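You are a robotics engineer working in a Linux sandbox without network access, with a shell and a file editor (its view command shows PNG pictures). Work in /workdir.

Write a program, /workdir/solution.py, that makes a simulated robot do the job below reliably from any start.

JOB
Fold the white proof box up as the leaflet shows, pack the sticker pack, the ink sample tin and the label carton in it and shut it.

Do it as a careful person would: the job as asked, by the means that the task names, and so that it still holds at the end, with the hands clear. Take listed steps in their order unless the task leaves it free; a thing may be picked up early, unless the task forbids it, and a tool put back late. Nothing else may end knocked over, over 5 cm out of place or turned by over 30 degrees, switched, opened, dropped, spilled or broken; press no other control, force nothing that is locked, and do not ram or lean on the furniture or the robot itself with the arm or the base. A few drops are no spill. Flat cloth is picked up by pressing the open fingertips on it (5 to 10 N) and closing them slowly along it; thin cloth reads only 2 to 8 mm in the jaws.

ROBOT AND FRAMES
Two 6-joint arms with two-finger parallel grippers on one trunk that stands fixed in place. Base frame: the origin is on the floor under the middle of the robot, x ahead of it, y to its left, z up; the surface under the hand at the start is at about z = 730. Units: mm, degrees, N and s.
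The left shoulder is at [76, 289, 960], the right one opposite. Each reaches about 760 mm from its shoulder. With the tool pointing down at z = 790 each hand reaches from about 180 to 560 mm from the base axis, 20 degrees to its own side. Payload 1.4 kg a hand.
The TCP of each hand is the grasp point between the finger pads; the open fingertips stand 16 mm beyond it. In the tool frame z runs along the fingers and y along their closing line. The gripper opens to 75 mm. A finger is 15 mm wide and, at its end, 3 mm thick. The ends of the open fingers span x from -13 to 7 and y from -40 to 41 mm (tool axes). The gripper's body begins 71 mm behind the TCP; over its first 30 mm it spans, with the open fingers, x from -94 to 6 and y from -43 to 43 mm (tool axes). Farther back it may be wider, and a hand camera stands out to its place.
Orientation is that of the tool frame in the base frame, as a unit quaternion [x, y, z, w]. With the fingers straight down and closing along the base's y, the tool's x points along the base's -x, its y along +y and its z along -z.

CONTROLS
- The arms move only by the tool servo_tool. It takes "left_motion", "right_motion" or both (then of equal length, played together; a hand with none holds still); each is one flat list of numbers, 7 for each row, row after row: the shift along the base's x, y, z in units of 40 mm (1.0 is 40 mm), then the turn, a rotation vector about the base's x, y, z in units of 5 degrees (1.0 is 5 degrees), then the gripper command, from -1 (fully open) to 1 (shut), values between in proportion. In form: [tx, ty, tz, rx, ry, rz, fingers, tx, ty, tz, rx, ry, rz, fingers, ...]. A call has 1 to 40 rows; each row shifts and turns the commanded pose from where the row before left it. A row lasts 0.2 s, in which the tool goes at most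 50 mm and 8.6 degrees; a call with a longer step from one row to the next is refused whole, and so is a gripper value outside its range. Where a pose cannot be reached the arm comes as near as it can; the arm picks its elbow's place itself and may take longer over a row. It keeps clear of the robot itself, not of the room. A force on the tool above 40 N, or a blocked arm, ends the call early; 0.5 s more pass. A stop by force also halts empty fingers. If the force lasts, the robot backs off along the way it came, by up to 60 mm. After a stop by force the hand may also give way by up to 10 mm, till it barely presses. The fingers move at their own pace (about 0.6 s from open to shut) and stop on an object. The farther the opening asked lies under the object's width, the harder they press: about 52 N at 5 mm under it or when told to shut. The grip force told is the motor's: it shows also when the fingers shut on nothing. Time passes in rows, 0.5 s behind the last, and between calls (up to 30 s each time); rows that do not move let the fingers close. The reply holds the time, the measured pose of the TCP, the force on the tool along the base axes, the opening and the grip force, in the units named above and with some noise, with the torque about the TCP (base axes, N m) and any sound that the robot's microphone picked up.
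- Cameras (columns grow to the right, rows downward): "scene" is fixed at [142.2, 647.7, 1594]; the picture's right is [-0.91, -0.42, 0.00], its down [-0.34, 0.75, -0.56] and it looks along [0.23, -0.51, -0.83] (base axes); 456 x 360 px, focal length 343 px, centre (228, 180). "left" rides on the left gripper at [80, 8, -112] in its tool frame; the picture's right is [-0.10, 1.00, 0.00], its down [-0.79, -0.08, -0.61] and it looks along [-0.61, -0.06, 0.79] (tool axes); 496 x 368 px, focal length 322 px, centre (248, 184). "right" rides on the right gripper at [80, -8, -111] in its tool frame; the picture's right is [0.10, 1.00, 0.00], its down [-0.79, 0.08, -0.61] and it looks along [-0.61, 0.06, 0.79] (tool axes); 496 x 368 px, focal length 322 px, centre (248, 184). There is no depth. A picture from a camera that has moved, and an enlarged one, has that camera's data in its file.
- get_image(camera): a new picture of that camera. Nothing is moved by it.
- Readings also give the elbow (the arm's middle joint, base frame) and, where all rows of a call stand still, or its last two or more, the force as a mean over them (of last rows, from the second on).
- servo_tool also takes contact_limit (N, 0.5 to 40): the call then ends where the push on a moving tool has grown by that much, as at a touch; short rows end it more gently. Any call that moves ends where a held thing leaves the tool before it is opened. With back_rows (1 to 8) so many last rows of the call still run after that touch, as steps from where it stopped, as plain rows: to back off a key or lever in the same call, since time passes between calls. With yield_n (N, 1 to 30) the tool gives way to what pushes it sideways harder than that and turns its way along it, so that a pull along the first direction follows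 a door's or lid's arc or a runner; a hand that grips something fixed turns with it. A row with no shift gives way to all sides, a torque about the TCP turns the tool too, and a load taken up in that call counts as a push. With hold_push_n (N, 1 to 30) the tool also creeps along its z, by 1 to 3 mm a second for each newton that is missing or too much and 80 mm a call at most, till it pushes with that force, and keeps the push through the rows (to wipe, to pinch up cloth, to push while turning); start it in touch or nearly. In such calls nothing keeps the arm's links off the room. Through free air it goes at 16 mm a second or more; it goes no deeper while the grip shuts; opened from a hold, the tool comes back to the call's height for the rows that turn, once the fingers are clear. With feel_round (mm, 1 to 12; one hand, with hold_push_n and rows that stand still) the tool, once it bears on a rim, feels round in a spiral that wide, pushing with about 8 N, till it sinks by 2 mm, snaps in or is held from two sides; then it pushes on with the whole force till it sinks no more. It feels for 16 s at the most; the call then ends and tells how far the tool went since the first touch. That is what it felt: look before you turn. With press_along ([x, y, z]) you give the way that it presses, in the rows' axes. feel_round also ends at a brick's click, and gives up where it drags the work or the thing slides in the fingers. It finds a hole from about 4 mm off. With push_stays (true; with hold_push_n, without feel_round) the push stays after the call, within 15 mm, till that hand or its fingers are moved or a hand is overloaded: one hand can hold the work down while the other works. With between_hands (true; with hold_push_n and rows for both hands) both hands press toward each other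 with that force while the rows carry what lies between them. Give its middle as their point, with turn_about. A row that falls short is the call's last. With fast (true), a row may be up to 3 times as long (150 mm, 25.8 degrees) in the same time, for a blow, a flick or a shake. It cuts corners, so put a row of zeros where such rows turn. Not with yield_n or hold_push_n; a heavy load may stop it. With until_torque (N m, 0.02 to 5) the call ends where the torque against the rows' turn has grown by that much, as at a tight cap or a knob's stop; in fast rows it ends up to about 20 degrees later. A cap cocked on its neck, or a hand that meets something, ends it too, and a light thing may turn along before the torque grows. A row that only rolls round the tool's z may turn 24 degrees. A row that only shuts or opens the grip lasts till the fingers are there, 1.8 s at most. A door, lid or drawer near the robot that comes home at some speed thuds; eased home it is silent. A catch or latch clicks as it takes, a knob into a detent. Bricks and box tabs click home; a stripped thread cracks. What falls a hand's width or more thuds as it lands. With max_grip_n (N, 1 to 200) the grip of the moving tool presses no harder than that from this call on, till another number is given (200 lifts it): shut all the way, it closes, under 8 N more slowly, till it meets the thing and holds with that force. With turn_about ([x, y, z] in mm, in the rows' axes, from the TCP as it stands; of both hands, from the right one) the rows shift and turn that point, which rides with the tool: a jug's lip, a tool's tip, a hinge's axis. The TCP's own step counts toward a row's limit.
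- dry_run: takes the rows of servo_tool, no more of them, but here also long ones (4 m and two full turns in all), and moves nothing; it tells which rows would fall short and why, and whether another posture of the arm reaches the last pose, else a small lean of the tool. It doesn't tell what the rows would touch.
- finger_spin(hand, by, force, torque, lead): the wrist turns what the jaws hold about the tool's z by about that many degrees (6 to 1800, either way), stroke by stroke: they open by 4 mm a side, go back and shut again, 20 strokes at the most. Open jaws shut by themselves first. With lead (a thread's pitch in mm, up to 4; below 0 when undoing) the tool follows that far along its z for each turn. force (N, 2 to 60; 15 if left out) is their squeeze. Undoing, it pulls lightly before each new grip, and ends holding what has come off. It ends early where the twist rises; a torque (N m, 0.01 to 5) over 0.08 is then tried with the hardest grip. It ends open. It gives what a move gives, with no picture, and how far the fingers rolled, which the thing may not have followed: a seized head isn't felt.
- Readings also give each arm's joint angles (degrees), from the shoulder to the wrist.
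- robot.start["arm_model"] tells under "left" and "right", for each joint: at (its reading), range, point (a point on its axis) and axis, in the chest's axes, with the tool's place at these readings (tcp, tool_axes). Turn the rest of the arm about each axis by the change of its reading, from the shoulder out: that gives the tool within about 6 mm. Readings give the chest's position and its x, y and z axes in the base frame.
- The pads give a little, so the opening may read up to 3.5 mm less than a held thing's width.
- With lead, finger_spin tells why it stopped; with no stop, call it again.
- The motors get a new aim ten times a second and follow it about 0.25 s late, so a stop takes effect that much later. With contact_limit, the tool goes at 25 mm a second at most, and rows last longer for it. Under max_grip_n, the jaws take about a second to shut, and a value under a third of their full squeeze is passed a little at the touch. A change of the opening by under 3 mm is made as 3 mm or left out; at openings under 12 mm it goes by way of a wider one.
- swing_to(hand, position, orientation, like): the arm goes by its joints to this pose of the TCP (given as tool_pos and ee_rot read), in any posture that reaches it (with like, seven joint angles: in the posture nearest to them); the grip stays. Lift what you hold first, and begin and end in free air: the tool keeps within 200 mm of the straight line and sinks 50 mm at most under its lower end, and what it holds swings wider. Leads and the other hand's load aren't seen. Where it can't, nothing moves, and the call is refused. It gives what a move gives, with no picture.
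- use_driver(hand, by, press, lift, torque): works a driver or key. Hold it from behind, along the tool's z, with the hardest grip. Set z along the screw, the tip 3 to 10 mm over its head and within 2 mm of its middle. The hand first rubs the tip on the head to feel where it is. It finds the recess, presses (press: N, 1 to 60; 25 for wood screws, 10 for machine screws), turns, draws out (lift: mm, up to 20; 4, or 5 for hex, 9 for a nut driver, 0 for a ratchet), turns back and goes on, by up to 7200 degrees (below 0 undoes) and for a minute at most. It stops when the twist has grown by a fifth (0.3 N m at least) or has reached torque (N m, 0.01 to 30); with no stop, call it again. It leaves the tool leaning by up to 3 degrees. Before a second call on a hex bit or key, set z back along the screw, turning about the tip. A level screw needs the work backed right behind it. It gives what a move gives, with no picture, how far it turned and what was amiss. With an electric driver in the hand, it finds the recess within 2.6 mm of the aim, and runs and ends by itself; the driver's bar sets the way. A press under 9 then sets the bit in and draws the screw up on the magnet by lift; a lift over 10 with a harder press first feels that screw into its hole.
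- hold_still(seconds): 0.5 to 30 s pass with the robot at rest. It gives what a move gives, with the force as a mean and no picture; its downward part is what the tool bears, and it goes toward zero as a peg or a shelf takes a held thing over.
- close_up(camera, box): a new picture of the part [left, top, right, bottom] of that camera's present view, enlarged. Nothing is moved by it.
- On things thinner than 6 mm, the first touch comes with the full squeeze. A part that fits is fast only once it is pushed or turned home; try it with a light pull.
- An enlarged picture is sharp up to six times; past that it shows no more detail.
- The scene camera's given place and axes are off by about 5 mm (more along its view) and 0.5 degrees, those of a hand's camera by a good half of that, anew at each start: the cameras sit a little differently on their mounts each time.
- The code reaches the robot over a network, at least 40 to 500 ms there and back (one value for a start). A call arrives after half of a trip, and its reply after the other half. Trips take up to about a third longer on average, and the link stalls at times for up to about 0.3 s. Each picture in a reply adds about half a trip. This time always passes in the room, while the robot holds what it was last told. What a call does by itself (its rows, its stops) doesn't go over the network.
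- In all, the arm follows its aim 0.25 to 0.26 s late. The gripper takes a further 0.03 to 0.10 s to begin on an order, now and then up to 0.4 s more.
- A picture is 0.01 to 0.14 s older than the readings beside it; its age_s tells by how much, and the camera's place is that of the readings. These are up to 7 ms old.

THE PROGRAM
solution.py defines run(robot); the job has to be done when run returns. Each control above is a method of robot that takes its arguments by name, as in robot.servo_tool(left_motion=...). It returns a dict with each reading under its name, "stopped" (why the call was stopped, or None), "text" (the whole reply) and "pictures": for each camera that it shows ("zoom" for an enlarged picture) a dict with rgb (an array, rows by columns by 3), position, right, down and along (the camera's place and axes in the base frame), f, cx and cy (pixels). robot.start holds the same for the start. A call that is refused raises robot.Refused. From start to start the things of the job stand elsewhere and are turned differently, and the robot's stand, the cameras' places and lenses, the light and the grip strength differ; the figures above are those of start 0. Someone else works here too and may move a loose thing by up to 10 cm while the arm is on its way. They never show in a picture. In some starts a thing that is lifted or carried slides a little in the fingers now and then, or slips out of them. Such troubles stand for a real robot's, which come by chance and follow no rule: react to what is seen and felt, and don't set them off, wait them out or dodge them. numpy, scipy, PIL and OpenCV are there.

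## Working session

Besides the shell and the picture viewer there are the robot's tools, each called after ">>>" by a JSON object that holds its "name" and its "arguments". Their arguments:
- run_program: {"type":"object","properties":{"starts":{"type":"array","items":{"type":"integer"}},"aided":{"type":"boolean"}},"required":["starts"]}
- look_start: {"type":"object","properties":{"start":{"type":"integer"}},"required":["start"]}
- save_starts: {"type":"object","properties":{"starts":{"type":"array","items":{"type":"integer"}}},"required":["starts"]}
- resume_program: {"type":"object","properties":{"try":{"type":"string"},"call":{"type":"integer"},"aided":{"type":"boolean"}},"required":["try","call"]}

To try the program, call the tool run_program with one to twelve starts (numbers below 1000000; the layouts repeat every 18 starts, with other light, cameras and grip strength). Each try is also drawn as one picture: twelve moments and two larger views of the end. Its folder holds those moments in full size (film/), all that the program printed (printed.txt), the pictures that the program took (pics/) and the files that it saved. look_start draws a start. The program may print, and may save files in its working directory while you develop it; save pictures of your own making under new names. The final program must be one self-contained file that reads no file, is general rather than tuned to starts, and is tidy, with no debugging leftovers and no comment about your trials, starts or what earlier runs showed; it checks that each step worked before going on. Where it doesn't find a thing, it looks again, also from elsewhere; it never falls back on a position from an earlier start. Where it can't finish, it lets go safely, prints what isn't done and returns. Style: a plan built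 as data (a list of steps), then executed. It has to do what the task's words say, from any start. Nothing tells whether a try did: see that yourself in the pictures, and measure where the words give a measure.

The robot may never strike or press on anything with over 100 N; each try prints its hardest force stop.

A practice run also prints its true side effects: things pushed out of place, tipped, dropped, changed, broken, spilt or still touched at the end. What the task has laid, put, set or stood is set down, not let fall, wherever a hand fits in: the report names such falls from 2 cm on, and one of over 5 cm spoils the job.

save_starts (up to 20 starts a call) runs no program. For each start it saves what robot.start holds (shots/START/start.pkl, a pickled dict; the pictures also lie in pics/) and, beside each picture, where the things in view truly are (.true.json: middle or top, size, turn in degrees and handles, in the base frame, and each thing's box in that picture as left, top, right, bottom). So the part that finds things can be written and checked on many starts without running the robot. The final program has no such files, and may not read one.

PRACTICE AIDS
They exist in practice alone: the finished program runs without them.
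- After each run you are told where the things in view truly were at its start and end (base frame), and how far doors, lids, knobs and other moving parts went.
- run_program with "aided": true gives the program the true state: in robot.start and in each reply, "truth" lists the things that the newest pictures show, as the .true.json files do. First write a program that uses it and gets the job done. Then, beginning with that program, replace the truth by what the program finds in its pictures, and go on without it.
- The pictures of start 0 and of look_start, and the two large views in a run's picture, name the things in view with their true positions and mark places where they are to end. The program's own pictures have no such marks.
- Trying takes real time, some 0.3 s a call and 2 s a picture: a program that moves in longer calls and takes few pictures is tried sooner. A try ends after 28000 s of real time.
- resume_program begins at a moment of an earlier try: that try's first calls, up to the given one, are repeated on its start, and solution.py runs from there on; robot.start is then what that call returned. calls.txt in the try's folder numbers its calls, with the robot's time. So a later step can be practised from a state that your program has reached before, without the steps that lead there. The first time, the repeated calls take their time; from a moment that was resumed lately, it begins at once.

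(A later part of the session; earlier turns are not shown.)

```bash
cd /workdir; cat src/8_lid* src/8b_packing* src/9_job*
```

```text
# ---------------------------------------------------------------- the lid

LID = ['lid', 'lid flap', 'left lid wing', 'right lid wing']


def on_lid(wall, lid, a, off=0):
    """How far back and how high a spot of the lid's outside is, a given way from its crease."""
    spot = 86.5 + MID * 1j + 49.9 * cis(wall) + (a - (MID + off) * 1j) * cis(wall + lid * (a > 0))
    return spot.real, spot.imag


def on_flap(lid, flap, off=0):
    """The same for a spot near the end of the flap's outside, with the back wall upright."""
    spot = complex(*on_lid(90, lid, 163.1, -MID)) + (30 - (off - 2) * 1j) * cis(90 + lid + flap)
    return spot.real, spot.imag


class Closer(Folder):
    """Raising the lid and shutting it."""

    def midline(self, yaw, lean, v, z):
        """Shut fingertips at a place over the box's middle line, the hand leaning toward the back."""
        return self.box.frame() * placed(turn(X, -lean) @ turn(Z, yaw) @ fingers(), vec(0, v, z))

    @action
    def hold_floor(self, arm):
        how = yield Reach(arm, product((90, 270), (-20, -25)), lambda *how: [self.midline(*how, -15, z) for z in (70, 2)], lambda yaw, lean: .5 * lean, press=22)
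        self.travel(arm, self.midline(*how, -15, 20), 0, tolerance=3)
        self.move(arm, Way(self.midline(*how, -15, 4), speed=10), Way(self.midline(*how, -15, 2), push=[(tip(), -22 * Z)]))

    @action
    def lift_lid(self, arm, top=45):
        """Lifts the lid by its flap, so that it stays high enough for a finger to get under it."""
        flap = self.box.angle['lid flap']

        def pose(flip, lean, rise, up=0):
            R = np.array([np.cross(flip * Z, -Y), flip * Z, -Y]).T @ turn(Y, lean)
            box = self.box.bent({'back wall': .55 * rise, 'lid': .55 * rise, 'lid flap': flap + 4 * (rise > 5)})
            return box.panel('lid flap') * placed(R, vec(0, 309.5 + up, MID))
        how = yield Reach(arm, product((1, -1), (0, -15, 15)), lambda *how: [pose(*how, 0, 40), *(pose(*how, a) for a in (0, top / 2, top))],
                          lambda flip, lean: .3 * abs(lean))
        self.travel(arm, pose(*how, 0, 40), 30, tolerance=2)
        self.move(arm, Way(pose(*how, 0), speed=15), Way(None, 0, rows=5), max_grip_n=16)
        self.move(arm, *[Way(pose(*how, a), rows=1) for a in np.linspace(0, top, 14)])
        self.wait(10)
        self.move(arm, *[Way(pose(*how, a), rows=1) for a in np.linspace(top, .6 * top, 4)], Way(None, 36, rows=4), Way(pose(*how, .5 * top, 45)))

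    def behind(self, wall, lid):
        """Where the fingertips come down behind the lid."""
        return self.midline(90, 35, on_lid(wall, lid, 163)[0] + 24, 24)

    @action
    def swing_lid(self, arm):
        """Pushes the lid up from under its far end."""
        wall, lid = self.box.angle['back wall'], self.box.angle['lid']
        path = [on_lid(wall, lid, 146, 14), *(on_lid(.9 * a, 1.1 * a, 146) for a in np.linspace((wall + lid) / 2 + 2, 55, 10))]
        lean, = yield Reach(arm, product((35, 40, 45)), lambda lean: [self.behind(wall, lid), *(self.midline(90, lean, *p) for p in path[::2])],
                            lambda lean: .2 * abs(lean - 40), LID)
        self.travel(arm, self.behind(wall, lid), 0, tolerance=3)
        self.move(arm, *[Way(self.midline(90, lean, *p), speed=20) for p in path])
        self.wait(10)
        self.move(arm, *[Way(self.midline(90, lean, *p), speed=20) for p in path[:3:-1]], Way(self.behind(14, 22)))

    @action
    def stand_back_wall(self, arm):
        """Pushes the back wall upright from behind, near the lid's crease."""
        wall, lid = self.box.angle['back wall'], self.box.angle['lid']

        def pose(lean, angle, a, off=0):
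            return self.midline(90, lean - .2 * (angle - 25), *on_lid(angle, lid, a, off))

        def poses(lean):
            return [self.behind(wall, lid), pose(lean, wall, 80, 40), pose(lean, wall, 6), pose(lean, 90, -6)]
        lean, = yield Reach(arm, product(range(45, 66, 5)), poses, lambda lean: -3 * lean, LID)
        self.travel(arm, self.behind(wall, lid), 0, tolerance=5)
        self.move(arm, Way(pose(lean, wall, 80, 40)), Way(pose(lean, wall, 30, 14)), Way(pose(lean, wall, 6, 2), speed=10))
        for angle in np.linspace(wall, 90, 7)[1:]:
            self.track(arm, pose(lean, angle, 6 - .2 * (angle - wall)))
        self.wait(12)
        arm.extra[:] = 0
        self.move(arm, Way(pose(lean, 50, 0, 25)), Way(self.behind(25, 30)))

    @action
    def hold_front(self, arm):
        """A fingertip on the front wall's top keeps the box from sliding."""
        path = [(-80, 90), (-80, 53), on_flap(58, 62, 22), on_flap(79, 102)]
        self.front = yield Reach(arm, product((90, 270), (-55, -50)), lambda *how: [self.midline(*how, *p) for p in path], lambda yaw, lean: .2 * lean)
        self.travel(arm, self.midline(*self.front, -80, 64), 0, tolerance=1.5)
        T = self.midline(*self.front, -80, 55)
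        self.move(arm, Way(T, speed=8), Way(T, push=[(tip(), -12 * Z)]))

    @action
    def close_lid(self, arm, other):
        """One fingertip brings the lid down from near its crease; the other hand steers the flap in behind the front wall."""
        wall, lid, back = self.box.angle['back wall'], self.box.angle['lid'], self.box.frame().R[:, 1]

        def pose(lean, wall, lid, off=0):
            return self.midline(90, lean - .3 * (wall + lid - 70), *on_lid(wall, lid, 24, off))
        path = [*np.linspace((wall, lid), (91, min(lid + 22, 56)), 4), (91, 62)]
        lean, = yield Reach(arm, product((45, 50, 55)), lambda lean: [pose(lean, wall, lid, 40), *(pose(lean, *p) for p in path[::2]), pose(lean, 90, 80)],
                            lambda lean: .2 * abs(lean - 50), LID)
        ahead = 1

        def both(lid, down, *spot):
            """The fingertip on the lid is held in its place by pushing forward more or less."""
            nonlocal ahead
            A, B = pose(lean, 90, lid), self.midline(*self.front, *spot)
            for _ in range(4):
                self.play((arm, [Way(A, push=[(tip(), -down * Z - ahead * back)], speed=8)]), (other, [Way(B, speed=8)]))
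                behind = (arm.true()(tip()) - A(tip())) @ back
                if abs(behind) < 2 and other.miss(B) < 2:
                    break
                ahead = np.clip(ahead + .3 * behind, -2, 10)
                other.insist()
        self.travel(arm, pose(lean, wall, lid, 60), 0, tolerance=3)
        self.move(arm, Way(pose(lean, wall, lid, 8)))
        for w, a in path[1:]:
            self.move(arm, Way(pose(lean, w, a), push=[(tip(), -min(2, (w - wall) / 20) * back - 5 * max(0, -cos(w + a)) * Z)], rows=5))
        self.wait(5)
        self.move(other, Way(self.midline(*self.front, -80, 55), rows=3), Way(self.midline(*self.front, -80, 62)))
        both(63, 3, -130, 66)
        self.box = self.box.bent({'back wall': 90, 'lid': 60})
        self.look(other, 'lid', 'lid flap', at=(0, -60, 70))
        lid, flap = self.box.angle['lid'], self.box.angle['lid flap']
        self.travel(other, self.midline(*self.front, *on_flap(lid, flap, 30)), 0, tolerance=3)
        both(63, 3, *on_flap(lid, flap, 6))
        lid = min(lid + 3, 70)
        for lid, flap, down in (*((lid, f, 3) for f in np.arange(flap + 10, 90, 20)), (lid, 95, 5), (lid + 2, 108, 8), (75, 106, 10), (79, 102, 12)):
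            both(lid, down, *on_flap(lid, flap))
        other.extra[:], ahead = 0, 3
        both(80, 14, -105, 70)
        self.box = self.box.bent({'lid': 92, 'lid flap': 86})

    @action
    def press_lid(self, arm):
        how = yield Reach(arm, product((0, 90, 180, 270), (-10, -20, -30, -40)), lambda *how: [self.midline(*how, -55, z) for z in (110, 53)],
                          lambda yaw, lean: .2 * abs(lean), LID)
        T = self.midline(*how, -55, 53)
        self.travel(arm, T.shifted(40 * Z), 0, tolerance=3)
        self.move(arm, Way(T, speed=8), Way(T, push=[(tip(), -5 * Z)]))
        self.wait(8)
        self.let_go(arm)
# ---------------------------------------------------------------- packing

def grasp(place, turned, lean, tilt):
    """The tool frame that takes an item across its width."""
    x, y, z, yaw = place
    height = 3 + corner_drop(lean) + 10 * cos(lean) + 26 * abs(sin(tilt))
    return planar(x, y, yaw, z) * placed(turn(Z, 90 + turned) @ fingers(tilt, lean), height * Z, tip() - 10 * Z)


class Packer(Closer):
    """Finding the items and laying them in the box."""

    def inside(self, place):
        return np.abs(self.box.frame().inv()(place[:3])[:2]).max() < 72

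    def spot_item(self, name, picture, most=2.5):
        """Notes where an item is, if this picture shows it well enough."""
        place, miss = find_item(name, picture, self.items[name][2])
        if place is not None:
            on_board = cv2.pointPolygonTest(np.float32(self.board[:, :2]), tuple(map(float, place[:2])), False) > 0
            place, miss = find_item(name, picture, BOARD_FLOOR if on_board else TABLE + 3 * self.inside(place))
        if miss < most:
            self.items[name] = place
            self.list_things()
        return miss < most

    def seek_item(self, name):
        """Looks for an item where it was, then in the box and over the table."""
        x, y = self.items[name][:2]
        for spot, distance in (((x, y), 280), ((x, y), 420), (self.box.pose[:2], 350), *((spot, 400) for spot in BESIDE)):
            with suppress(OutOfReach):
                if self.spot_item(name, self.peer(self.right, vec(*spot, TABLE), distance), 3.5):
                    return
        raise Trouble(f'the {name} is not to be seen')

    @action
    def transfer(self, arm, name):
        """Takes an item and sets it down in the box; gives up where it is not where it was seen or is not held."""
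        item, seen = ITEMS[name], self.items[name]
        wide, B = item.width + 16, self.box.frame()

        def grips(turned, lean, tilt, laid):
            goal = (*B((*item.spot, 3)), self.box.pose[2] + laid - turned)
            return grasp(self.items[name], turned, lean, tilt), grasp(goal, turned, lean, tilt)

        def poses(*how):
            take, put = grips(*how)
            return [take.shifted(60 * Z), take, put.shifted(66 * Z), put]
        turns = (0, 180) if item.width < item.length else range(0, 360, 30)
        how = yield Reach(arm, product(turns, range(-40, 41, 10), (0, -8, 8), (0, 180)), poses, lambda turned, lean, tilt, laid: .15 * abs(lean) + abs(tilt))
        self.travel(arm, grips(*how)[0].shifted(60 * Z), OPEN, tolerance=3)
        self.wait(.5)
        if not self.spot_item(name, self.shoot(arm)) or np.linalg.norm(self.items[name][:2] - seen[:2]) > 20:
            return
        self.items[name][3] = seen[3] + wrap(2 * (self.items[name][3] - seen[3])) / 2 * (item.width < item.length)
        take, put = grips(*how)
        self.track(arm, take.shifted(36 * Z), wide, 1.2, max_grip_n=item.grip)
        self.move(arm, Way(take, speed=8), Way(take, rows=2))
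        if arm.miss(take) < 6:
            self.move(arm, Way(None, 0, rows=10))
        if abs(arm.opening - item.width) < 7 and self.move(arm, Way(take.shifted(25 * Z), speed=8)):
            self.travel(arm, put.shifted(62 * Z), tolerance=1.5)
            self.move(arm, Way(put.shifted(5 * Z), speed=10), Way(put, speed=3), Way(put, push=[(tip(), -1.5 * Z)], rows=4))
            self.items[name] = np.r_[B((*item.spot, 3)), self.box.pose[2]]
        T = arm.true(arm.goal)
        self.move(arm, Way(T, wide - 2, rows=4), Way(T.shifted(70 * Z), speed=12))

    @action
    def draw_near(self, arm, name):
        """Presses on an item with the open fingertips and draws it toward the shoulder."""
        x, y, z, yaw = self.items[name]
        toward = unit((arm.chain.points[0] - (x, y, z)) * (1, 1, 0))
        top = vec(x, y, z + ITEMS[name].height + 1) + 8 * toward

        def pose(flip, lean):
            return placed(np.array([-toward, np.cross(toward, Z), Z]).T @ turn(Z, 90) @ fingers(0, lean, flip), top + corner_drop(lean) * Z)
        T = pose(*(yield Reach(arm, product((1, -1), range(-60, 61, 10)), lambda *how: [pose(*how).shifted(by) for by in (40 * Z, 0, 70 * toward)],
                               lambda flip, lean: .2 * abs(lean))))
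        self.travel(arm, T.shifted(20 * Z), 30, tolerance=2)
        down = [(tip(), -5 * Z)]
        self.move(arm, Way(T, speed=6), Way(T, push=down), Way(T.shifted(70 * toward), push=down, speed=6), Way(T.shifted(70 * toward), push=down, rows=2))
        self.let_go(arm)
        self.items[name][:3] += 70 * toward
# ---------------------------------------------------------------- the job

SPOTS, YAWS = list(product(range(300, 521, 20), range(0, 341, 20))), np.arange(-22.5, 46, 7.5)
SLIPS = vec((10, -8, -3), (-10, 8, 3), (10, 8, 3), (-10, -8, -3))


class Job(Packer):
    """The steps of the plan, each with its check."""

    def serves(self, box, needs):
        """Whether the hands would reach for these actions, each with its folds, if the box lay there."""
        real = self.box
        if any(np.linalg.norm(box.pose - pose) < 25 for pose in self.shunned) and needs[0][1] not in (Job.carry, Job.slide):
            return False
        try:
            for angles, act, *args in needs:
                self.box = box.bent(angles)
                if not any(ease > 1.5 for _, ease in self.rated(act.reach(self, *args), alone=True)):
                    return False
            return True
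        finally:
            self.box = real

    def route(self, needs):
        """The next stop on the way to the nearest free place that serves, or None."""
        here, things = self.box.pose, cKDTree(self.things[:, :2])
        rims = self.box.frame().inv()(self.box.rims())

        def clearance(pose):
            F = planar(*pose)
            points = F(rims)
            return min(things.query(points[:, :2])[0].min(), F([(0, 0, 0), (0, 70, 0)])[:, 0].min() - self.edge - 40,
                       points[:, 0].min() - 100, self.wall + 20 - points[:, 1].max())
        least = min(16, clearance(here) - 2)
        places = np.array([(*spot, yaw) for spot in SPOTS for yaw in (YAWS if self.handles() else here[2:])])
        free = [pose for pose in sorted(places, key=lambda pose: np.linalg.norm((pose - here) * (1, 1, 2.5))) if clearance(pose) > 20]
        for margin, pose in product((1, .4, 0), free):
            if all(self.serves(self.box.moved(pose + margin * slip), needs) for slip in SLIPS):
                for stop in (pose, np.r_[pose[:2], here[2]], np.r_[here[:2], pose[2]]):
                    if min(map(clearance, np.r_[np.linspace(here, stop, 8), np.linspace(stop, pose, 8)])) > least:
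                        return stop

    def bring(self, *needs):
        """Moves the box until the hands reach for these actions, or for as many of the first ones as they can anywhere."""
        for _ in range(8):
            if not needs:
                raise Trouble('there is no place on the table where the hands reach the box')
            if self.serves(self.box, needs):
                return
            stop = self.route(needs)
            if stop is None:
                needs = needs[:-1]
                continue
            ways = [({}, act, arm, self.box.pose + part * (stop - self.box.pose))
                    for act in (Job.carry, Job.slide) for part in (1, .5) for arm in self.arms]
            _, act, arm, stop = next((way for way in ways if self.serves(self.box, [way])), ways[-1])
            self.park(self.other(arm))
            act(self, arm, stop)
            self.look(arm)
        raise Trouble('the box does not come to where the hands reach it')

    def fold_up(self, name, rest):
        """Folds a panel until it stays at this angle."""
        top, arm, laid = rest / SPRING + 2, self.left, []
        strokes = [({name: 0}, Job.ratchet, arm, name, top), ({name: 50}, Job.roll, arm, name, top), ({name: 70}, Job.lay, arm, name, top)]
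        for tries in range(18):
            now = self.box.angle[name]
            if now > rest - 3 - len(laid):
                return
            stage = int(now > 45) + int(now > 64)
            self.bring(*strokes[stage:1 + int(rest > 48) + int(rest > 67)])
            self.park(self.right)
            strokes[stage][1](self, arm, name, min(top + (6 + sum(laid)) * (stage == 2), 174))
            self.look(arm, name, at=(*HINGES[name][1], 0))
            if stage == 2:
                laid.append(min(12, (rest - self.box.angle[name]) / SPRING))
            elif self.box.angle[name] < now + 4:
                self.failed.append(self.chosen)
        raise Trouble(f'the {name} does not stay up')

    def turn_ears(self):
        left, right = self.arms
        for name in EARS * 2:
            if self.box.angle[name] < 70:
                self.bring(*(({}, Job.roll_ear, left, ear, 143) for ear in EARS if self.box.angle[ear] < 70))
                self.park(left)
                self.hold(right, product((-60, 0, 60), (-112, -168)), (Job.roll_ear, left, name, 143))
                self.roll_ear(left, name, 143)
                self.let_go(right)
                self.look(left, name, HINGES[name][0])
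        if min(self.box.angle[name] for name in EARS) < 70:
            raise Trouble('an ear does not stay in')

    def lock_front(self):
        left, right = self.arms
        self.fold_up('inner wall', 24)
        self.bring(({}, Job.roll_front, right), (TRAY, Job.press_top, left, right))
        self.sounds = ''
        self.park(right)
        self.hold(left, [(0, 20), (0, 45)], (Job.roll_front, right))
        self.roll_front(right)
        self.let_go(left)
        self.look(left, at=(0, -30, 0))
        self.press_top(left, right)
        self.park(right)
        self.look(left, 'front wall', at=(0, -50, 20))
        if self.sounds.count('click') < 2 or self.box.angle['front wall'] < 82:
            raise Trouble('the tabs have not clicked home')

    def raise_lid(self):
        left, right = self.arms
        stages = [({}, Job.lift_lid, left), ({'back wall': 6, 'lid': 9}, Job.swing_lid, left), ({'back wall': 20, 'lid': 32}, Job.stand_back_wall, left)]
        raised = {'back wall': 44, 'lid': 30}
        self.bring(*stages, ({}, Job.hold_floor, right), (raised, Job.hold_front, right), (raised, Job.close_lid, left, right),
                   *((raised, Job.transfer, right, name) for name in ITEMS if self.within_reach(name)))
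        self.park(left)
        self.hold_floor(right)
        for _ in range(5):
            wall, lid = self.box.angle['back wall'], self.box.angle['lid']
            if wall > 36:
                return self.let_go(right)
            stage = int(wall + lid > 10) + int(wall + lid > 42)
            stages[stage][1](self, left)
            self.box = self.box.bent(stages[stage + 1][0] if stage < 2 else raised)
            self.look(left, 'back wall', 'lid', at=(0, 170, 40))
        raise Trouble('the lid does not stay up')

    def within_reach(self, name):
        return any(self.right.solve(grasp(self.items[name], *how).shifted(60 * Z))[1] > 3
                   for how in product(range(0, 360, 180 if ITEMS[name].width < ITEMS[name].length else 30), range(-40, 41, 10), (0, -8, 8)))

    def pack(self):
        """Packs the items in their order; one that lies too far comes last, and is drawn nearer first."""
        self.park(self.left)
        for name in sorted(ITEMS, key=lambda name: not self.within_reach(name)):
            for _ in range(7):
                self.seek_item(name)
                if self.inside(self.items[name]):
                    break
                (self.transfer if self.within_reach(name) else self.draw_near)(self.right, name)
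            else:
                raise Trouble(f'the {name} is not in the box')

    def shut(self):
        left, right = self.arms
        for _ in range(3):
            self.look(right, 'back wall', 'lid', at=(0, 40, 50))
            self.park(left)
            self.hold_front(right)
            self.close_lid(left, right)
            self.press_lid(right)
            self.let_go(left)
            self.park(right)
            self.wait(10)
            self.look(left, 'lid', 'lid flap', at=(0, -20, 50))
            if self.box.angle['lid'] > 85:
                return
        raise Trouble('the lid does not stay shut')

    def leave(self):
        """Lets go of whatever the hands touch, and takes them away."""
        for arm in self.arms:
            with suppress(Trouble, self.robot.Refused):
                arm.extra[:] = 0
                self.move(arm, Way(arm.true(), min(OPEN, arm.opening + 16), rows=4))
                self.let_go(arm)
            with suppress(Trouble, self.robot.Refused):
                self.park(arm)

    def attempt(self, creases, step, *args):
        """Does a step; after trouble the hands let go, the box is looked at anew, and the step is begun again elsewhere."""
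        self.failed, self.shunned = [], []
        for tries_left in (3, 2, 1, 0):
            try:
                if self.shunned and creases:
                    self.look(self.left, *creases)
                return step(self, *args)
            except (Trouble, self.robot.Refused) as trouble:
                if not tries_left:
                    raise
                print(f'Once more, since {trouble}')
                self.failed.append(self.chosen)
                self.shunned.append(self.box.pose)
                self.leave()


PLAN = [    # what is done, the creases that it works on, and how it is done
    ('find the blank and map the table', [], Job.survey),
    ('stand the right side up', ['right side'], Job.fold_up, 'right side', 86),
    ('stand the left side up', ['left side'], Job.fold_up, 'left side', 86),
    ('turn the four ears in', SIDES + EARS, Job.turn_ears),
    ('roll the front wall over the ears and lock it', ['front wall', 'wall top', 'inner wall'], Job.lock_front),
    ('fold the left wing of the lid', ['left lid wing'], Job.fold_up, 'left lid wing', 89),
    ('fold the right wing of the lid', ['right lid wing'], Job.fold_up, 'right lid wing', 89),
    ('fold the flap of the lid', ['lid flap'], Job.fold_up, 'lid flap', 60),
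    ('raise the back wall and the lid', ['back wall', 'lid'], Job.raise_lid),
    ('pack the three items', ['back wall', 'lid'], Job.pack),
    ('shut the lid and tuck its flap in', ['back wall', 'lid', 'lid flap'], Job.shut),
]


def run(robot):
    job = Job(robot)
    for done, (what, *how) in enumerate(PLAN):
        try:
            job.attempt(*how)
        except (Trouble, robot.Refused) as trouble:
            print(f'Stopped, since {trouble}. Not done:', '; '.join(what for what, *_ in PLAN[done:]))
            break
        print('Done:', what)
    job.leave()
```

```bash
cd /workdir; ls dev runs | head -200; cat build.py; cat dev/x_all.py; cat dev/l.sh dev/v.sh; cat dev/ed.py
```

```text
dev:
__pycache__
an.py
base.py
built
cal.pkl
cal2.pkl
calfit.py
calrun.py
core.py
devjob.py
ed.py
harness.py
kin.py
l.sh
lib.py
maps.py
mock.py
offline.py
old
ops.py
rat.py
rig.py
show.py
states
t.sh
tail.sh
v.sh
vis.py
x_all.py
x_flex.py
x_rat.py
x_sides.py
x_survey.py

runs:
002_start10
003_start9
004_start4
005_start10
006_start11
006_start13
007_start13
008_start13
009_start13
010_start13
011_start13
012_start13
013_start9
014_start9
015_start9
016_start13
017_start13
018_start9
019_start9
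020_start9
021_start13
022_start13
023_start13
024_start13
025_start9
026_start13
027_start13
028_start13
029_start13
030_start13
031_start13
032_start13
033_start13
034_start13
035_start13
036_start13
037_start13
038_start13
039_start13
040_start13
041_start13
042_start13
043_start13
044_start13
045_start13
046_start13
047_start13
048_start13
049_start13
050_start13
051_start13
052_start13
053_start13
054_start13
055_start13
056_start13
057_start13
058_start13
059_start13
060_start13
061_start13
062_start13
063_start13
064_start13
065_start13
066_start13
067_start13
068_start13
069_start13
070_start13
071_start13
072_start13
073_start13
074_start0
074_start1
074_start2
074_start3
074_start4
074_start5
074_start6
074_start7
074_start8
075_start10
075_start11
075_start12
075_start13
075_start14
075_start15
075_start16
075_start17
075_start6
075_start9
076_start11
076_start13
076_start15
076_start16
076_start17
076_start9
077_start11
077_start13
077_start15
077_start16
077_start17
077_start9
078_start13
079_start13
080_start0
080_start10
080_start11
080_start13
080_start16
080_start6
081_start11
082_start11
082_start13
082_start16
082_start6
083_start11
083_start13
083_start16
"""build.py            -> solution.py, self-contained
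   build.py FILE       -> development stub that runs FILE's go(j, tap) on a snapshot of the sources"""
import glob,sys,os
code='\n\n'.join(open(f).read() for f in sorted(glob.glob('/workdir/src/[0-9]*.py')))
if len(sys.argv)==1:
    open('/workdir/solution.py','w').write(code)
else:
    os.makedirs('/workdir/dev/built',exist_ok=True)
    path='/workdir/dev/built/prog_%03d.py'%len(glob.glob('/workdir/dev/built/prog_*.py')); open(path,'w').write(code)
    open('/workdir/solution.py','w').write(f"import sys; sys.path.insert(0,'/workdir/dev')\nfrom harness import *\nP=load('{path}')\nfrom prog import *\n"+open(sys.argv[1]).read())
def run(robot): drive(P,robot,go)
def go(j,tap): steps(P,j,tap,0)
#!/bin/bash
# l.sh RUN STARTS...  short logs
r=$1; shift
for s in "$@"; do echo "=== $s"; grep -v "^    \|^  File\|^Traceback\|^$\|^~\|^\^" /workdir/runs/${r}_start$s/log.txt | sed 's/ hand out of reach, approached as far as the arm can//; s/; the commanded pose is now the measured one//; s/ (the readings are from after the stop)//; s/ p\([0-9]*\)-\([0-9]*\) t[0-9]*/ p\2/; s/  */ /g' | cut -c1-${W:-170} | tail -${N:-60}; done
#!/bin/bash
# v.sh RUN START FROM TO  verbose lines by call number
awk -v a=$3 -v b=$4 '{n=($1=="!!")?$2:$1} n+0>=a && n+0<=b' /workdir/runs/$1_start$2/log.txt | grep -v "travel<view" | sed 's/<[a-z_]*//; s/  */ /g; s/\[ /[/g; s/; the commanded pose is now the measured one//' | cut -c1-${W:-150}
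def sub(f,a,b,n=1):
    f=f if '/' in f else __import__('glob').glob(f'/workdir/src/{f}_*')[0]
    s=open(f).read(); assert s.count(a)>=1,(f,a); open(f,'w').write(s.replace(a,b) if n==0 else s.replace(a,b,n))
def between(f,a,b,new):
    """replace from the start of a up to (not including) b"""
    f=f if '/' in f else __import__('glob').glob(f'/workdir/src/{f}_*')[0]
    s=open(f).read(); i=s.index(a); k=len(s) if b is None else s.index(b,i+1); open(f,'w').write(s[:i]+new+s[k:])
```

```bash
cd /workdir; cat dev/harness.py 2>/dev/null | head -220; grep -n "def " dev/ops.py
```

```text
"""development harness: logging, truth, checkpoints.  Loaded by a stub solution.py"""
import sys,os,pickle,traceback,importlib.util,time,inspect
import numpy as np
sys.path.insert(0,'/workdir/dev')
from an import boxpose
np.set_printoptions(precision=1,suppress=True,linewidth=200)
SHORT={'left side':'LS','right side':'RS','front wall':'FW','wall top':'WT','inner wall':'IW','back wall':'BW','lid':'LID','lid flap':'FL','left lid wing':'LW','right lid wing':'RW','left front ear':'LFE','right front ear':'RFE','left back ear':'LBE','right back ear':'RBE'}
def load(path):
    spec=importlib.util.spec_from_file_location('prog',path); P=importlib.util.module_from_spec(spec); sys.modules['prog']=P; spec.loader.exec_module(P); return P
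class Tap:
    """counts calls, records pictures and truth"""
    def __init__(s,r): s.r=r; s.n=0; s.start=r.start; s.Refused=r.Refused; s.rec=[]; s.truth={}; s.fresh=set(); s.seen=set(); s.t=0; s.last=''; s.job=None; s.log=open('log.txt','w'); s.take(r.start)
    def say(s,*a,v=0): print(('    ' if v else '')+' '.join(str(x) for x in a),file=s.log,flush=True)
    def take(s,r):
        if r.get('truth'):
            s.truth.update({t['name']:t for t in r['truth']}); s.fresh={t['name'] for t in r['truth']}
    def pose(s):
        if 'white proof box' not in s.fresh: return None
        o,y=boxpose([s.truth[k] for k in s.fresh]); return np.array([o[0],o[1],y])
    def angles(s): return {k:s.truth['white proof box '+k]['now'] for k in SHORT if 'white proof box '+k in s.fresh}
    def __getattr__(s,k):
        f=getattr(s.r,k)
        def g(**a):
            s.n+=1; r=f(**a); s.t=r.get('time',s.t)
            if k in('get_image','close_up'):
                s.take(r); j=s.job
                s.rec.append(dict(n=s.n,cam=a['camera'],pic=list(r['pictures'].values())[0],truth=r.get('truth'),q={x.hand:x.q.copy() for x in j.arms},w={x.hand:x.opening for x in j.arms},err={x.hand:x.error.copy() for x in j.arms},pose=j.box.pose.copy(),angle=dict(j.box.angle)))
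            elif k=='dry_run':
                if 'would fall short' in r['text']: s.say('dry',r['text'][:170],v=1)
            else:
                ex=[l[:170] for l in r['text'].split('\n') if l and not l.startswith(('time','left_','right_','chest','left joints allow','right joints allow','stops so','head pan')) and (l not in s.seen or 'hardest' not in l)]; s.seen|=set(r['text'].split('\n'))&{l for l in r['text'].split('\n') if 'hardest' in l}
                if ex: s.say('  !!',s.n,caller(),*ex)
            return r
        return g
def caller():
    out=[]; f=sys._getframe(1)
    while f:
        if f.f_globals.get('__name__') in('prog',) or f.f_code.co_name=='go':
            if f.f_code.co_name not in('play','move','run','<genexpr>','do','<listcomp>'): out.append(f.f_code.co_name)
        f=f.f_back
    return '<'.join(out[:2])
def why(P,j,reach):
    arm=reach.arm; pts=np.r_[j.box.raised(reach.but),j.things]; out=[]; beside=P.spheres(j.other(arm),j.other(arm).q)
    for o in reach.options:
        M=[]; Ts=reach.poses(*o)
        for T in Ts:
            q,m=arm.solve(T); S=P.spheres(arm,q); M.append([m,P.room(T,pts)-3,P.trunk_gap(S[:-2])/2,P.gap(S,beside)/2])
        for q in P.aims(arm,Ts,reach.press): S=P.spheres(arm,q); M.append([99,99,P.trunk_gap(S[:-2])/2,P.gap(S,beside)/2])
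        M=np.array(M); out.append((M.min(),o,M.min(0),M.argmin(0)))
    r=max(out,key=lambda r:r[0]); return f'{np.array(r[1],float)} ik,room,trunk,other {r[2]} {r[3]}'
def instrument(P,tap):
    H=P.Hands; play=H.play; choose=H.choose
    def play2(j,*parts,**o):
        r=play(j,*parts,**o); B=j.box.frame().inv()
        for a,_ in parts:
            tap.say(tap.n,caller(),a.hand[0],B(a.true()(P.tip())),'miss',B.R@(a.true()(P.tip())-a.true(a.goal)(P.tip())),'w',a.opening,'F',np.round(B.R@a.force),'dq',a.q-a.goal,v=1)
        return r
    def choose2(j,reach):
        reach=reach._replace(options=list(reach.options)); arm,poses=reach.arm,reach.poses
        try: o=choose(j,reach)
        except P.Trouble: tap.say('  why',caller(),why(P,j,reach)); raise
        if not caller().startswith('peer'): tap.last=getattr(poses,'__qualname__','').split('.')[1]+str([round(float(v)) for v in o]).replace(' ','')
        tap.say('choose',caller(),arm.hand[0],np.array(o,float),'ease %.1f'%next(j.rated(reach._replace(options=[o]),False))[1],v=1); return o
    H.play=play2; H.choose=choose2
    route=P.Job.route
    def route2(j,needs):
        t=time.process_time(); r=route(j,needs); tap.say('  route',[n[1].__name__ for n in needs],j.box.pose,'->',r,'%.0fs'%(time.process_time()-t)); return r
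    P.Job.route=route2
    if hasattr(P.Eyes,'look'):
        look=P.Eyes.look
        def look2(j,*a,**k):
            old=dict(j.box.angle); n=len(tap.rec); r=look(j,*a,**k); tp=tap.pose(); ta=tap.angles()
            if tp is not None:
                if not hasattr(j,'gauge'): j.gauge=j.box.pose-tp
                tp=tp+j.gauge
            tap.rec[-1]['after']=(j.box.pose.copy(),dict(j.box.angle))
            tap.say(f'  {tap.last} p{n}-{len(tap.rec)-1} t{tap.t:.0f}',j.box.pose,'' if tp is None else f'e{j.box.pose-tp}','s%.2f'%r.share(),
                    *[f"{v}={j.box.angle[k]:.0f}"+(f"({ta[k]:.0f})" if k in ta else '') for k,v in SHORT.items() if abs(j.box.angle[k]-old[k])>3 or abs(j.box.angle[k]-ta.get(k,j.box.angle[k]))>4])
            return r
        P.Eyes.look=look2
def mark(tap,note=''):
    j=tap.job; pickle.dump(({k:v for k,v in vars(j).items() if k!='robot'},tap.truth),open(f'state_{tap.n}.pkl','wb')); tap.say('==',tap.n,f't{tap.t:.0f}',note)
def drive(P,robot,go,resume=None,cls='Job'):
    tap=Tap(robot); instrument(P,tap); C=getattr(P,cls)
    if resume:
        j=C.__new__(C); d,tap.truth=pickle.load(open(f'/workdir/runs/{resume[0]}/state_{resume[1]}.pkl','rb')); vars(j).update(dict(failed=[],shunned=[],chosen=None),**d); j.robot=tap; tap.n=resume[1]
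    else:
        j=C(tap); pickle.dump({k:v for k,v in robot.start.items()},open('start.pkl','wb'))
    tap.job=j
    try: go(j,tap)
    except Exception: tap.say(traceback.format_exc()[-600:])
    finally: pickle.dump(tap.rec,open('rec.pkl','wb')); tap.say('end',tap.n,f't{tap.t:.0f}')
def steps(P,j,tap,first,last=99):
    P.print=lambda *a: (tap.say('PRINT',*a),mark(tap,'trouble'))
    for i,(what,*how) in list(enumerate(P.PLAN))[first:last]:
        j.attempt(*how)
        if i==0: tap.say('blank',j.box.pose,tap.pose(),'edge',j.edge,'pics',len(tap.rec)); j.look(j.left)
        mark(tap,f'{i} {what}')
    j.leave()
12:def fingers(tilt=0, lean=0, flip=1):
17:def spheres(arm, q):
23:def trunk_gap(S):
28:def room(T, points):
35:def lowest(T):
39:def gap(A, B):
44:    def other(self, arm):
47:    def play(self, *parts, **options):
61:    def read(self, reply):
66:    def move(self, arm, *ways, **options):
69:    def wait(self, seconds):
74:    def settle(self, arm, T, tolerance=.8, tries=3):
81:    def track(self, arm, T, width=None, tolerance=2.5, tries=3, **options):
90:    def over(self, arm, T, height):
104:    def travel(self, arm, T, width=None, height=68, tolerance=.8):
111:    def park(self, arm):
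114:    def ease(self, arm, poses, points):
126:    def passes(self, arm, poses):
137:    def choose(self, options, poses, cost, but=()):
147:    def slide_box(self, arm, pose, at=(0, 0)):
151:        def grips(arm, yaw, lean):
163:    def stroke(self, arm, name, places, top, seconds=10):
169:        def lifting(most):
178:        def laying():
191:        def pose(along, flip, w, tilt, z=2):
194:        def cost(arm, along, flip, most):
201:        def way(w, tilt, ask, edge=0., pull=0, **k):
223:    def ratchet(self, arm, name, places, top, press=16):
229:        def pose(along, flip, w, tilt, z=2):
232:        def cost(arm, along, flip, most):
239:        def way(w, tilt, ask, down, edge, pull, **k):
256:    def fold(self, arm, name, places, rest):
266:    def hold(self, arm, at, away, force=16):
270:        def pose(arm, yaw, lean, z=2):
273:        def cost(arm, yaw, lean):
280:    def let_go(self, arm):
284:    def roll_ear(self, arm, name, top=143, seconds=15):
289:        def pose(arm, flip, lean, wall, angle, up=0):
306:    def roll_front(self, arm, holder):
311:        def pose(lean, flip, s, z, w, tilt):
329:    def press_top(self, arm):
332:        def pose(arm, yaw, lean, tilt, z):
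349:    def roll(self, arm, name, places, top=148, seconds=12):
354:        def pose(along, flip, angle, r=10):
369:    def lid_pose(self, yaw, v, z, lean, u=0, point=tip()):
373:    def on_lid(self, wall, lid, a, off=0):
379:    def hold_floor(self, arm, force=22):
380:        def pose(arm, yaw, lean, z=2):
386:    def lift_lid(self, arm, top=45):
389:        def pose(arm, flip, wall, up=0):
401:    def raise_lid(self, arm):
402:        def pose(arm, yaw, lean, *spot):
415:        def low(arm, yaw, lean, wall, a, off=0):
428:    def shut_lid(self, arm, horn):
432:        def pose(arm, yaw, lean, wall, lid, off=0):
435:        def front(horn, yaw, lean, v, z):
438:        def bear(lid, force):
466:    def press_lid(self, arm):
467:        def pose(arm, yaw, lean, z):
```

```bash
cd /workdir; sed -n 74,80p dev/ops.py; sed -n 280,283p dev/ops.py; sed -n 306,348p dev/ops.py; for r in 044 049 051; do echo "=== $r"; ls runs/${r}_start13; tail -30 runs/${r}_start13/printed.txt | cut -c1-200; done
```

```text
    def settle(self, arm, T, tolerance=.8, tries=3):
        for _ in range(tries):
            if np.linalg.norm(arm.true()(tip()) - T(tip())) < tolerance:
                break
            arm.insist()
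            self.move(arm, Way(T, rows=1))

    def let_go(self, arm):
        T = arm.true(arm.goal)
        self.move(arm, Way(T, rows=2), Way(Frame(T.p + 60 * Z, T.R)))

    def roll_front(self, arm, holder):
        """Lifts the front wall with one finger, then folds the inner wall over the ears and squeezes its tabs home."""
        C = self.box.crease('front wall')
        edge = C.inv()(self.box.panel('inner wall')((0, -189.4, 0)))[0]

        def pose(lean, flip, s, z, w, tilt):
            lean *= np.clip((70 - s) / 70, 0, 1)
            return C * placed(fingers(tilt, lean, flip), vec(s, -35, z + 5 * abs(np.sin(np.radians(lean)))), tip(-flip, w))
        # the inner fingertip's way out from the crease and up, the opening and the tilt
        under = [(edge + 14, 4, 0, -30), (edge - 8, 5, 0, -30), (edge - 12, 22, 0, -32), (72, 41, 0, -35), (56, 56, 0, -38),
                 (39, 68, 0, -40), (20, 76, 0, -40), (0, 80, 0, -35), (-14, 78, 0, -30)]
        over = [(-22, 68, 0, -25), (-25, 56, 50, -20), (-25, 45, 50, -15), (-22, 34, 40, -10), (-17, 26, 24, -5), (-9, 20, 8, 0)]
        o = self.choose(product([arm], (20, 30), (1, -1)), lambda a, *o: [pose(*o, *p) for p in (under[0], under[5], over[0], over[3], over[5])] , lambda a, l, f: .3 * abs(l - 25))[1:]
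        self.travel(arm, pose(*o, *under[0]), 0, tolerance=1.5)
        for p in under[1:] + over:
            self.track(arm, pose(*o, *p), p[2], max_grip_n=200)
            self.st(arm, C, f'{p[0]:.0f} {p[1]:.0f} w{p[2]:.0f}', tip(-o[1], arm.opening))
            if p in over: self.look(arm.hand)
        self.move(arm, Way(None, 0, rows=4))
        self.st(arm, C, 'squeezed'); self.look(arm.hand)
        self.let_go(holder)
        self.mark()

    def press_top(self, arm):
        C = self.box.crease('front wall')

        def pose(arm, yaw, lean, tilt, z):
            return C * placed(turn(Y, -tilt) @ turn(X, lean) @ turn(Z, yaw) @ fingers(), vec(-4, 60, z))
        o = self.choose(product([arm], (60, 90, 120, 240, 270, 300), (-20, -10, 0, 10), (0, 10, 20)), lambda *o: [pose(*o, 70), pose(*o, 52)], lambda a, y, l, t: .2 * (abs(l) + t))
        self.travel(arm, pose(*o, 66), 0)
        self.move(arm, Way(pose(*o, 55), speed=8))
        for force in (8, 16, 24, 30, 35):
            self.move(arm, Way(pose(*o, 53), push=[(tip(), -force * Z)]))
            self.wait(3)
            self.st(arm, C, f'press {force}')
            self.look('right')
        self.wait(15)
        self.look(arm.hand)
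        self.mark()
        self.let_go(arm)
        self.look(arm.hand)


=== 044
calls.txt
film
film.png
log.txt
pics
printed.txt
rec.pkl
solution.py
state_132.pkl
state_31.pkl
state_55.pkl
state_68.pkl
state_97.pkl
=== 049
calls.txt
film
film.png
log.txt
pics
printed.txt
rec.pkl
solution.py
state_206.pkl
state_232.pkl
=== 051
calls.txt
film
film.png
log.txt
pics
printed.txt
rec.pkl
solution.py
state_217.pkl
state_241.pkl
```

```bash
cd /workdir; ls runs/080_start*/state*; for s in 0 6 10 11 13 16; do echo "== $s"; grep "^==" runs/080_start$s/log.txt; done; ls dev/old; ls start0/pics pics | head -30
```

```text
runs/080_start0/state_1010.pkl
runs/080_start0/state_1032.pkl
runs/080_start0/state_1054.pkl
runs/080_start0/state_118.pkl
runs/080_start0/state_360.pkl
runs/080_start0/state_397.pkl
runs/080_start0/state_650.pkl
runs/080_start0/state_689.pkl
runs/080_start0/state_793.pkl
runs/080_start10/state_1011.pkl
runs/080_start10/state_1173.pkl
runs/080_start10/state_1198.pkl
runs/080_start10/state_120.pkl
runs/080_start10/state_1220.pkl
runs/080_start10/state_357.pkl
runs/080_start10/state_476.pkl
runs/080_start10/state_724.pkl
runs/080_start10/state_848.pkl
runs/080_start11/state_118.pkl
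runs/080_start11/state_241.pkl
runs/080_start11/state_506.pkl
runs/080_start11/state_576.pkl
runs/080_start11/state_669.pkl
runs/080_start11/state_868.pkl
runs/080_start11/state_964.pkl
runs/080_start11/state_989.pkl
runs/080_start13/state_1005.pkl
runs/080_start13/state_1030.pkl
runs/080_start13/state_1052.pkl
runs/080_start13/state_118.pkl
runs/080_start13/state_303.pkl
runs/080_start13/state_574.pkl
runs/080_start13/state_684.pkl
runs/080_start13/state_778.pkl
runs/080_start13/state_791.pkl
runs/080_start16/state_1010.pkl
runs/080_start16/state_1032.pkl
runs/080_start16/state_118.pkl
runs/080_start16/state_375.pkl
runs/080_start16/state_530.pkl
runs/080_start16/state_650.pkl
runs/080_start16/state_750.pkl
runs/080_start16/state_985.pkl
runs/080_start6/state_118.pkl
runs/080_start6/state_1275.pkl
runs/080_start6/state_1306.pkl
runs/080_start6/state_1328.pkl
runs/080_start6/state_368.pkl
runs/080_start6/state_473.pkl
runs/080_start6/state_723.pkl
runs/080_start6/state_871.pkl
runs/080_start6/state_971.pkl
== 0
== 118 t197 0 find the blank and map the table
== 360 t614 trouble
== 397 t698 1 stand the right side up
== 650 t1154 trouble
== 689 t1240 2 stand the left side up
== 793 t1500 3 turn the four ears in
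== 1010 t1860 trouble
== 1032 t1920 trouble
== 1054 t1981 trouble
== 6
== 118 t164 0 find the blank and map the table
== 368 t534 trouble
== 473 t706 1 stand the right side up
== 723 t1067 trouble
== 871 t1320 2 stand the left side up
== 971 t1548 3 turn the four ears in
== 1275 t1904 trouble
== 1306 t1960 trouble
== 1328 t2014 trouble
== 10
== 120 t156 0 find the blank and map the table
== 357 t502 trouble
== 476 t734 1 stand the right side up
== 724 t1105 trouble
== 848 t1322 2 stand the left side up
== 1011 t1681 3 turn the four ears in
== 1173 t1876 trouble
== 1198 t1925 trouble
== 1220 t1981 trouble
== 11
== 118 t171 0 find the blank and map the table
== 241 t377 1 stand the right side up
== 506 t788 trouble
== 576 t940 2 stand the left side up
== 669 t1176 3 turn the four ears in
== 868 t1431 trouble
== 964 t1550 trouble
== 989 t1600 trouble
== 13
== 118 t160 0 find the blank and map the table
== 303 t475 1 stand the right side up
== 574 t940 trouble
== 684 t1171 2 stand the left side up
== 778 t1388 trouble
== 791 t1410 3 turn the four ears in
== 1005 t1663 trouble
== 1030 t1714 trouble
== 1052 t1764 trouble
== 16
== 118 t166 0 find the blank and map the table
== 375 t535 trouble
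== 530 t777 1 stand the right side up
== 650 t1013 2 stand the left side up
== 750 t1235 3 turn the four ears in
== 985 t1531 trouble
== 1010 t1579 trouble
== 1032 t1633 trouble
an.py
base.py
calfit.py
calrun.py
kin.py
mock.py
ops_068.py
rig.py
show.py
vis.py
pics:

start0/pics:
000_left.json
000_left.png
000_right.json
000_right.png
000_scene.json
000_scene.png
```

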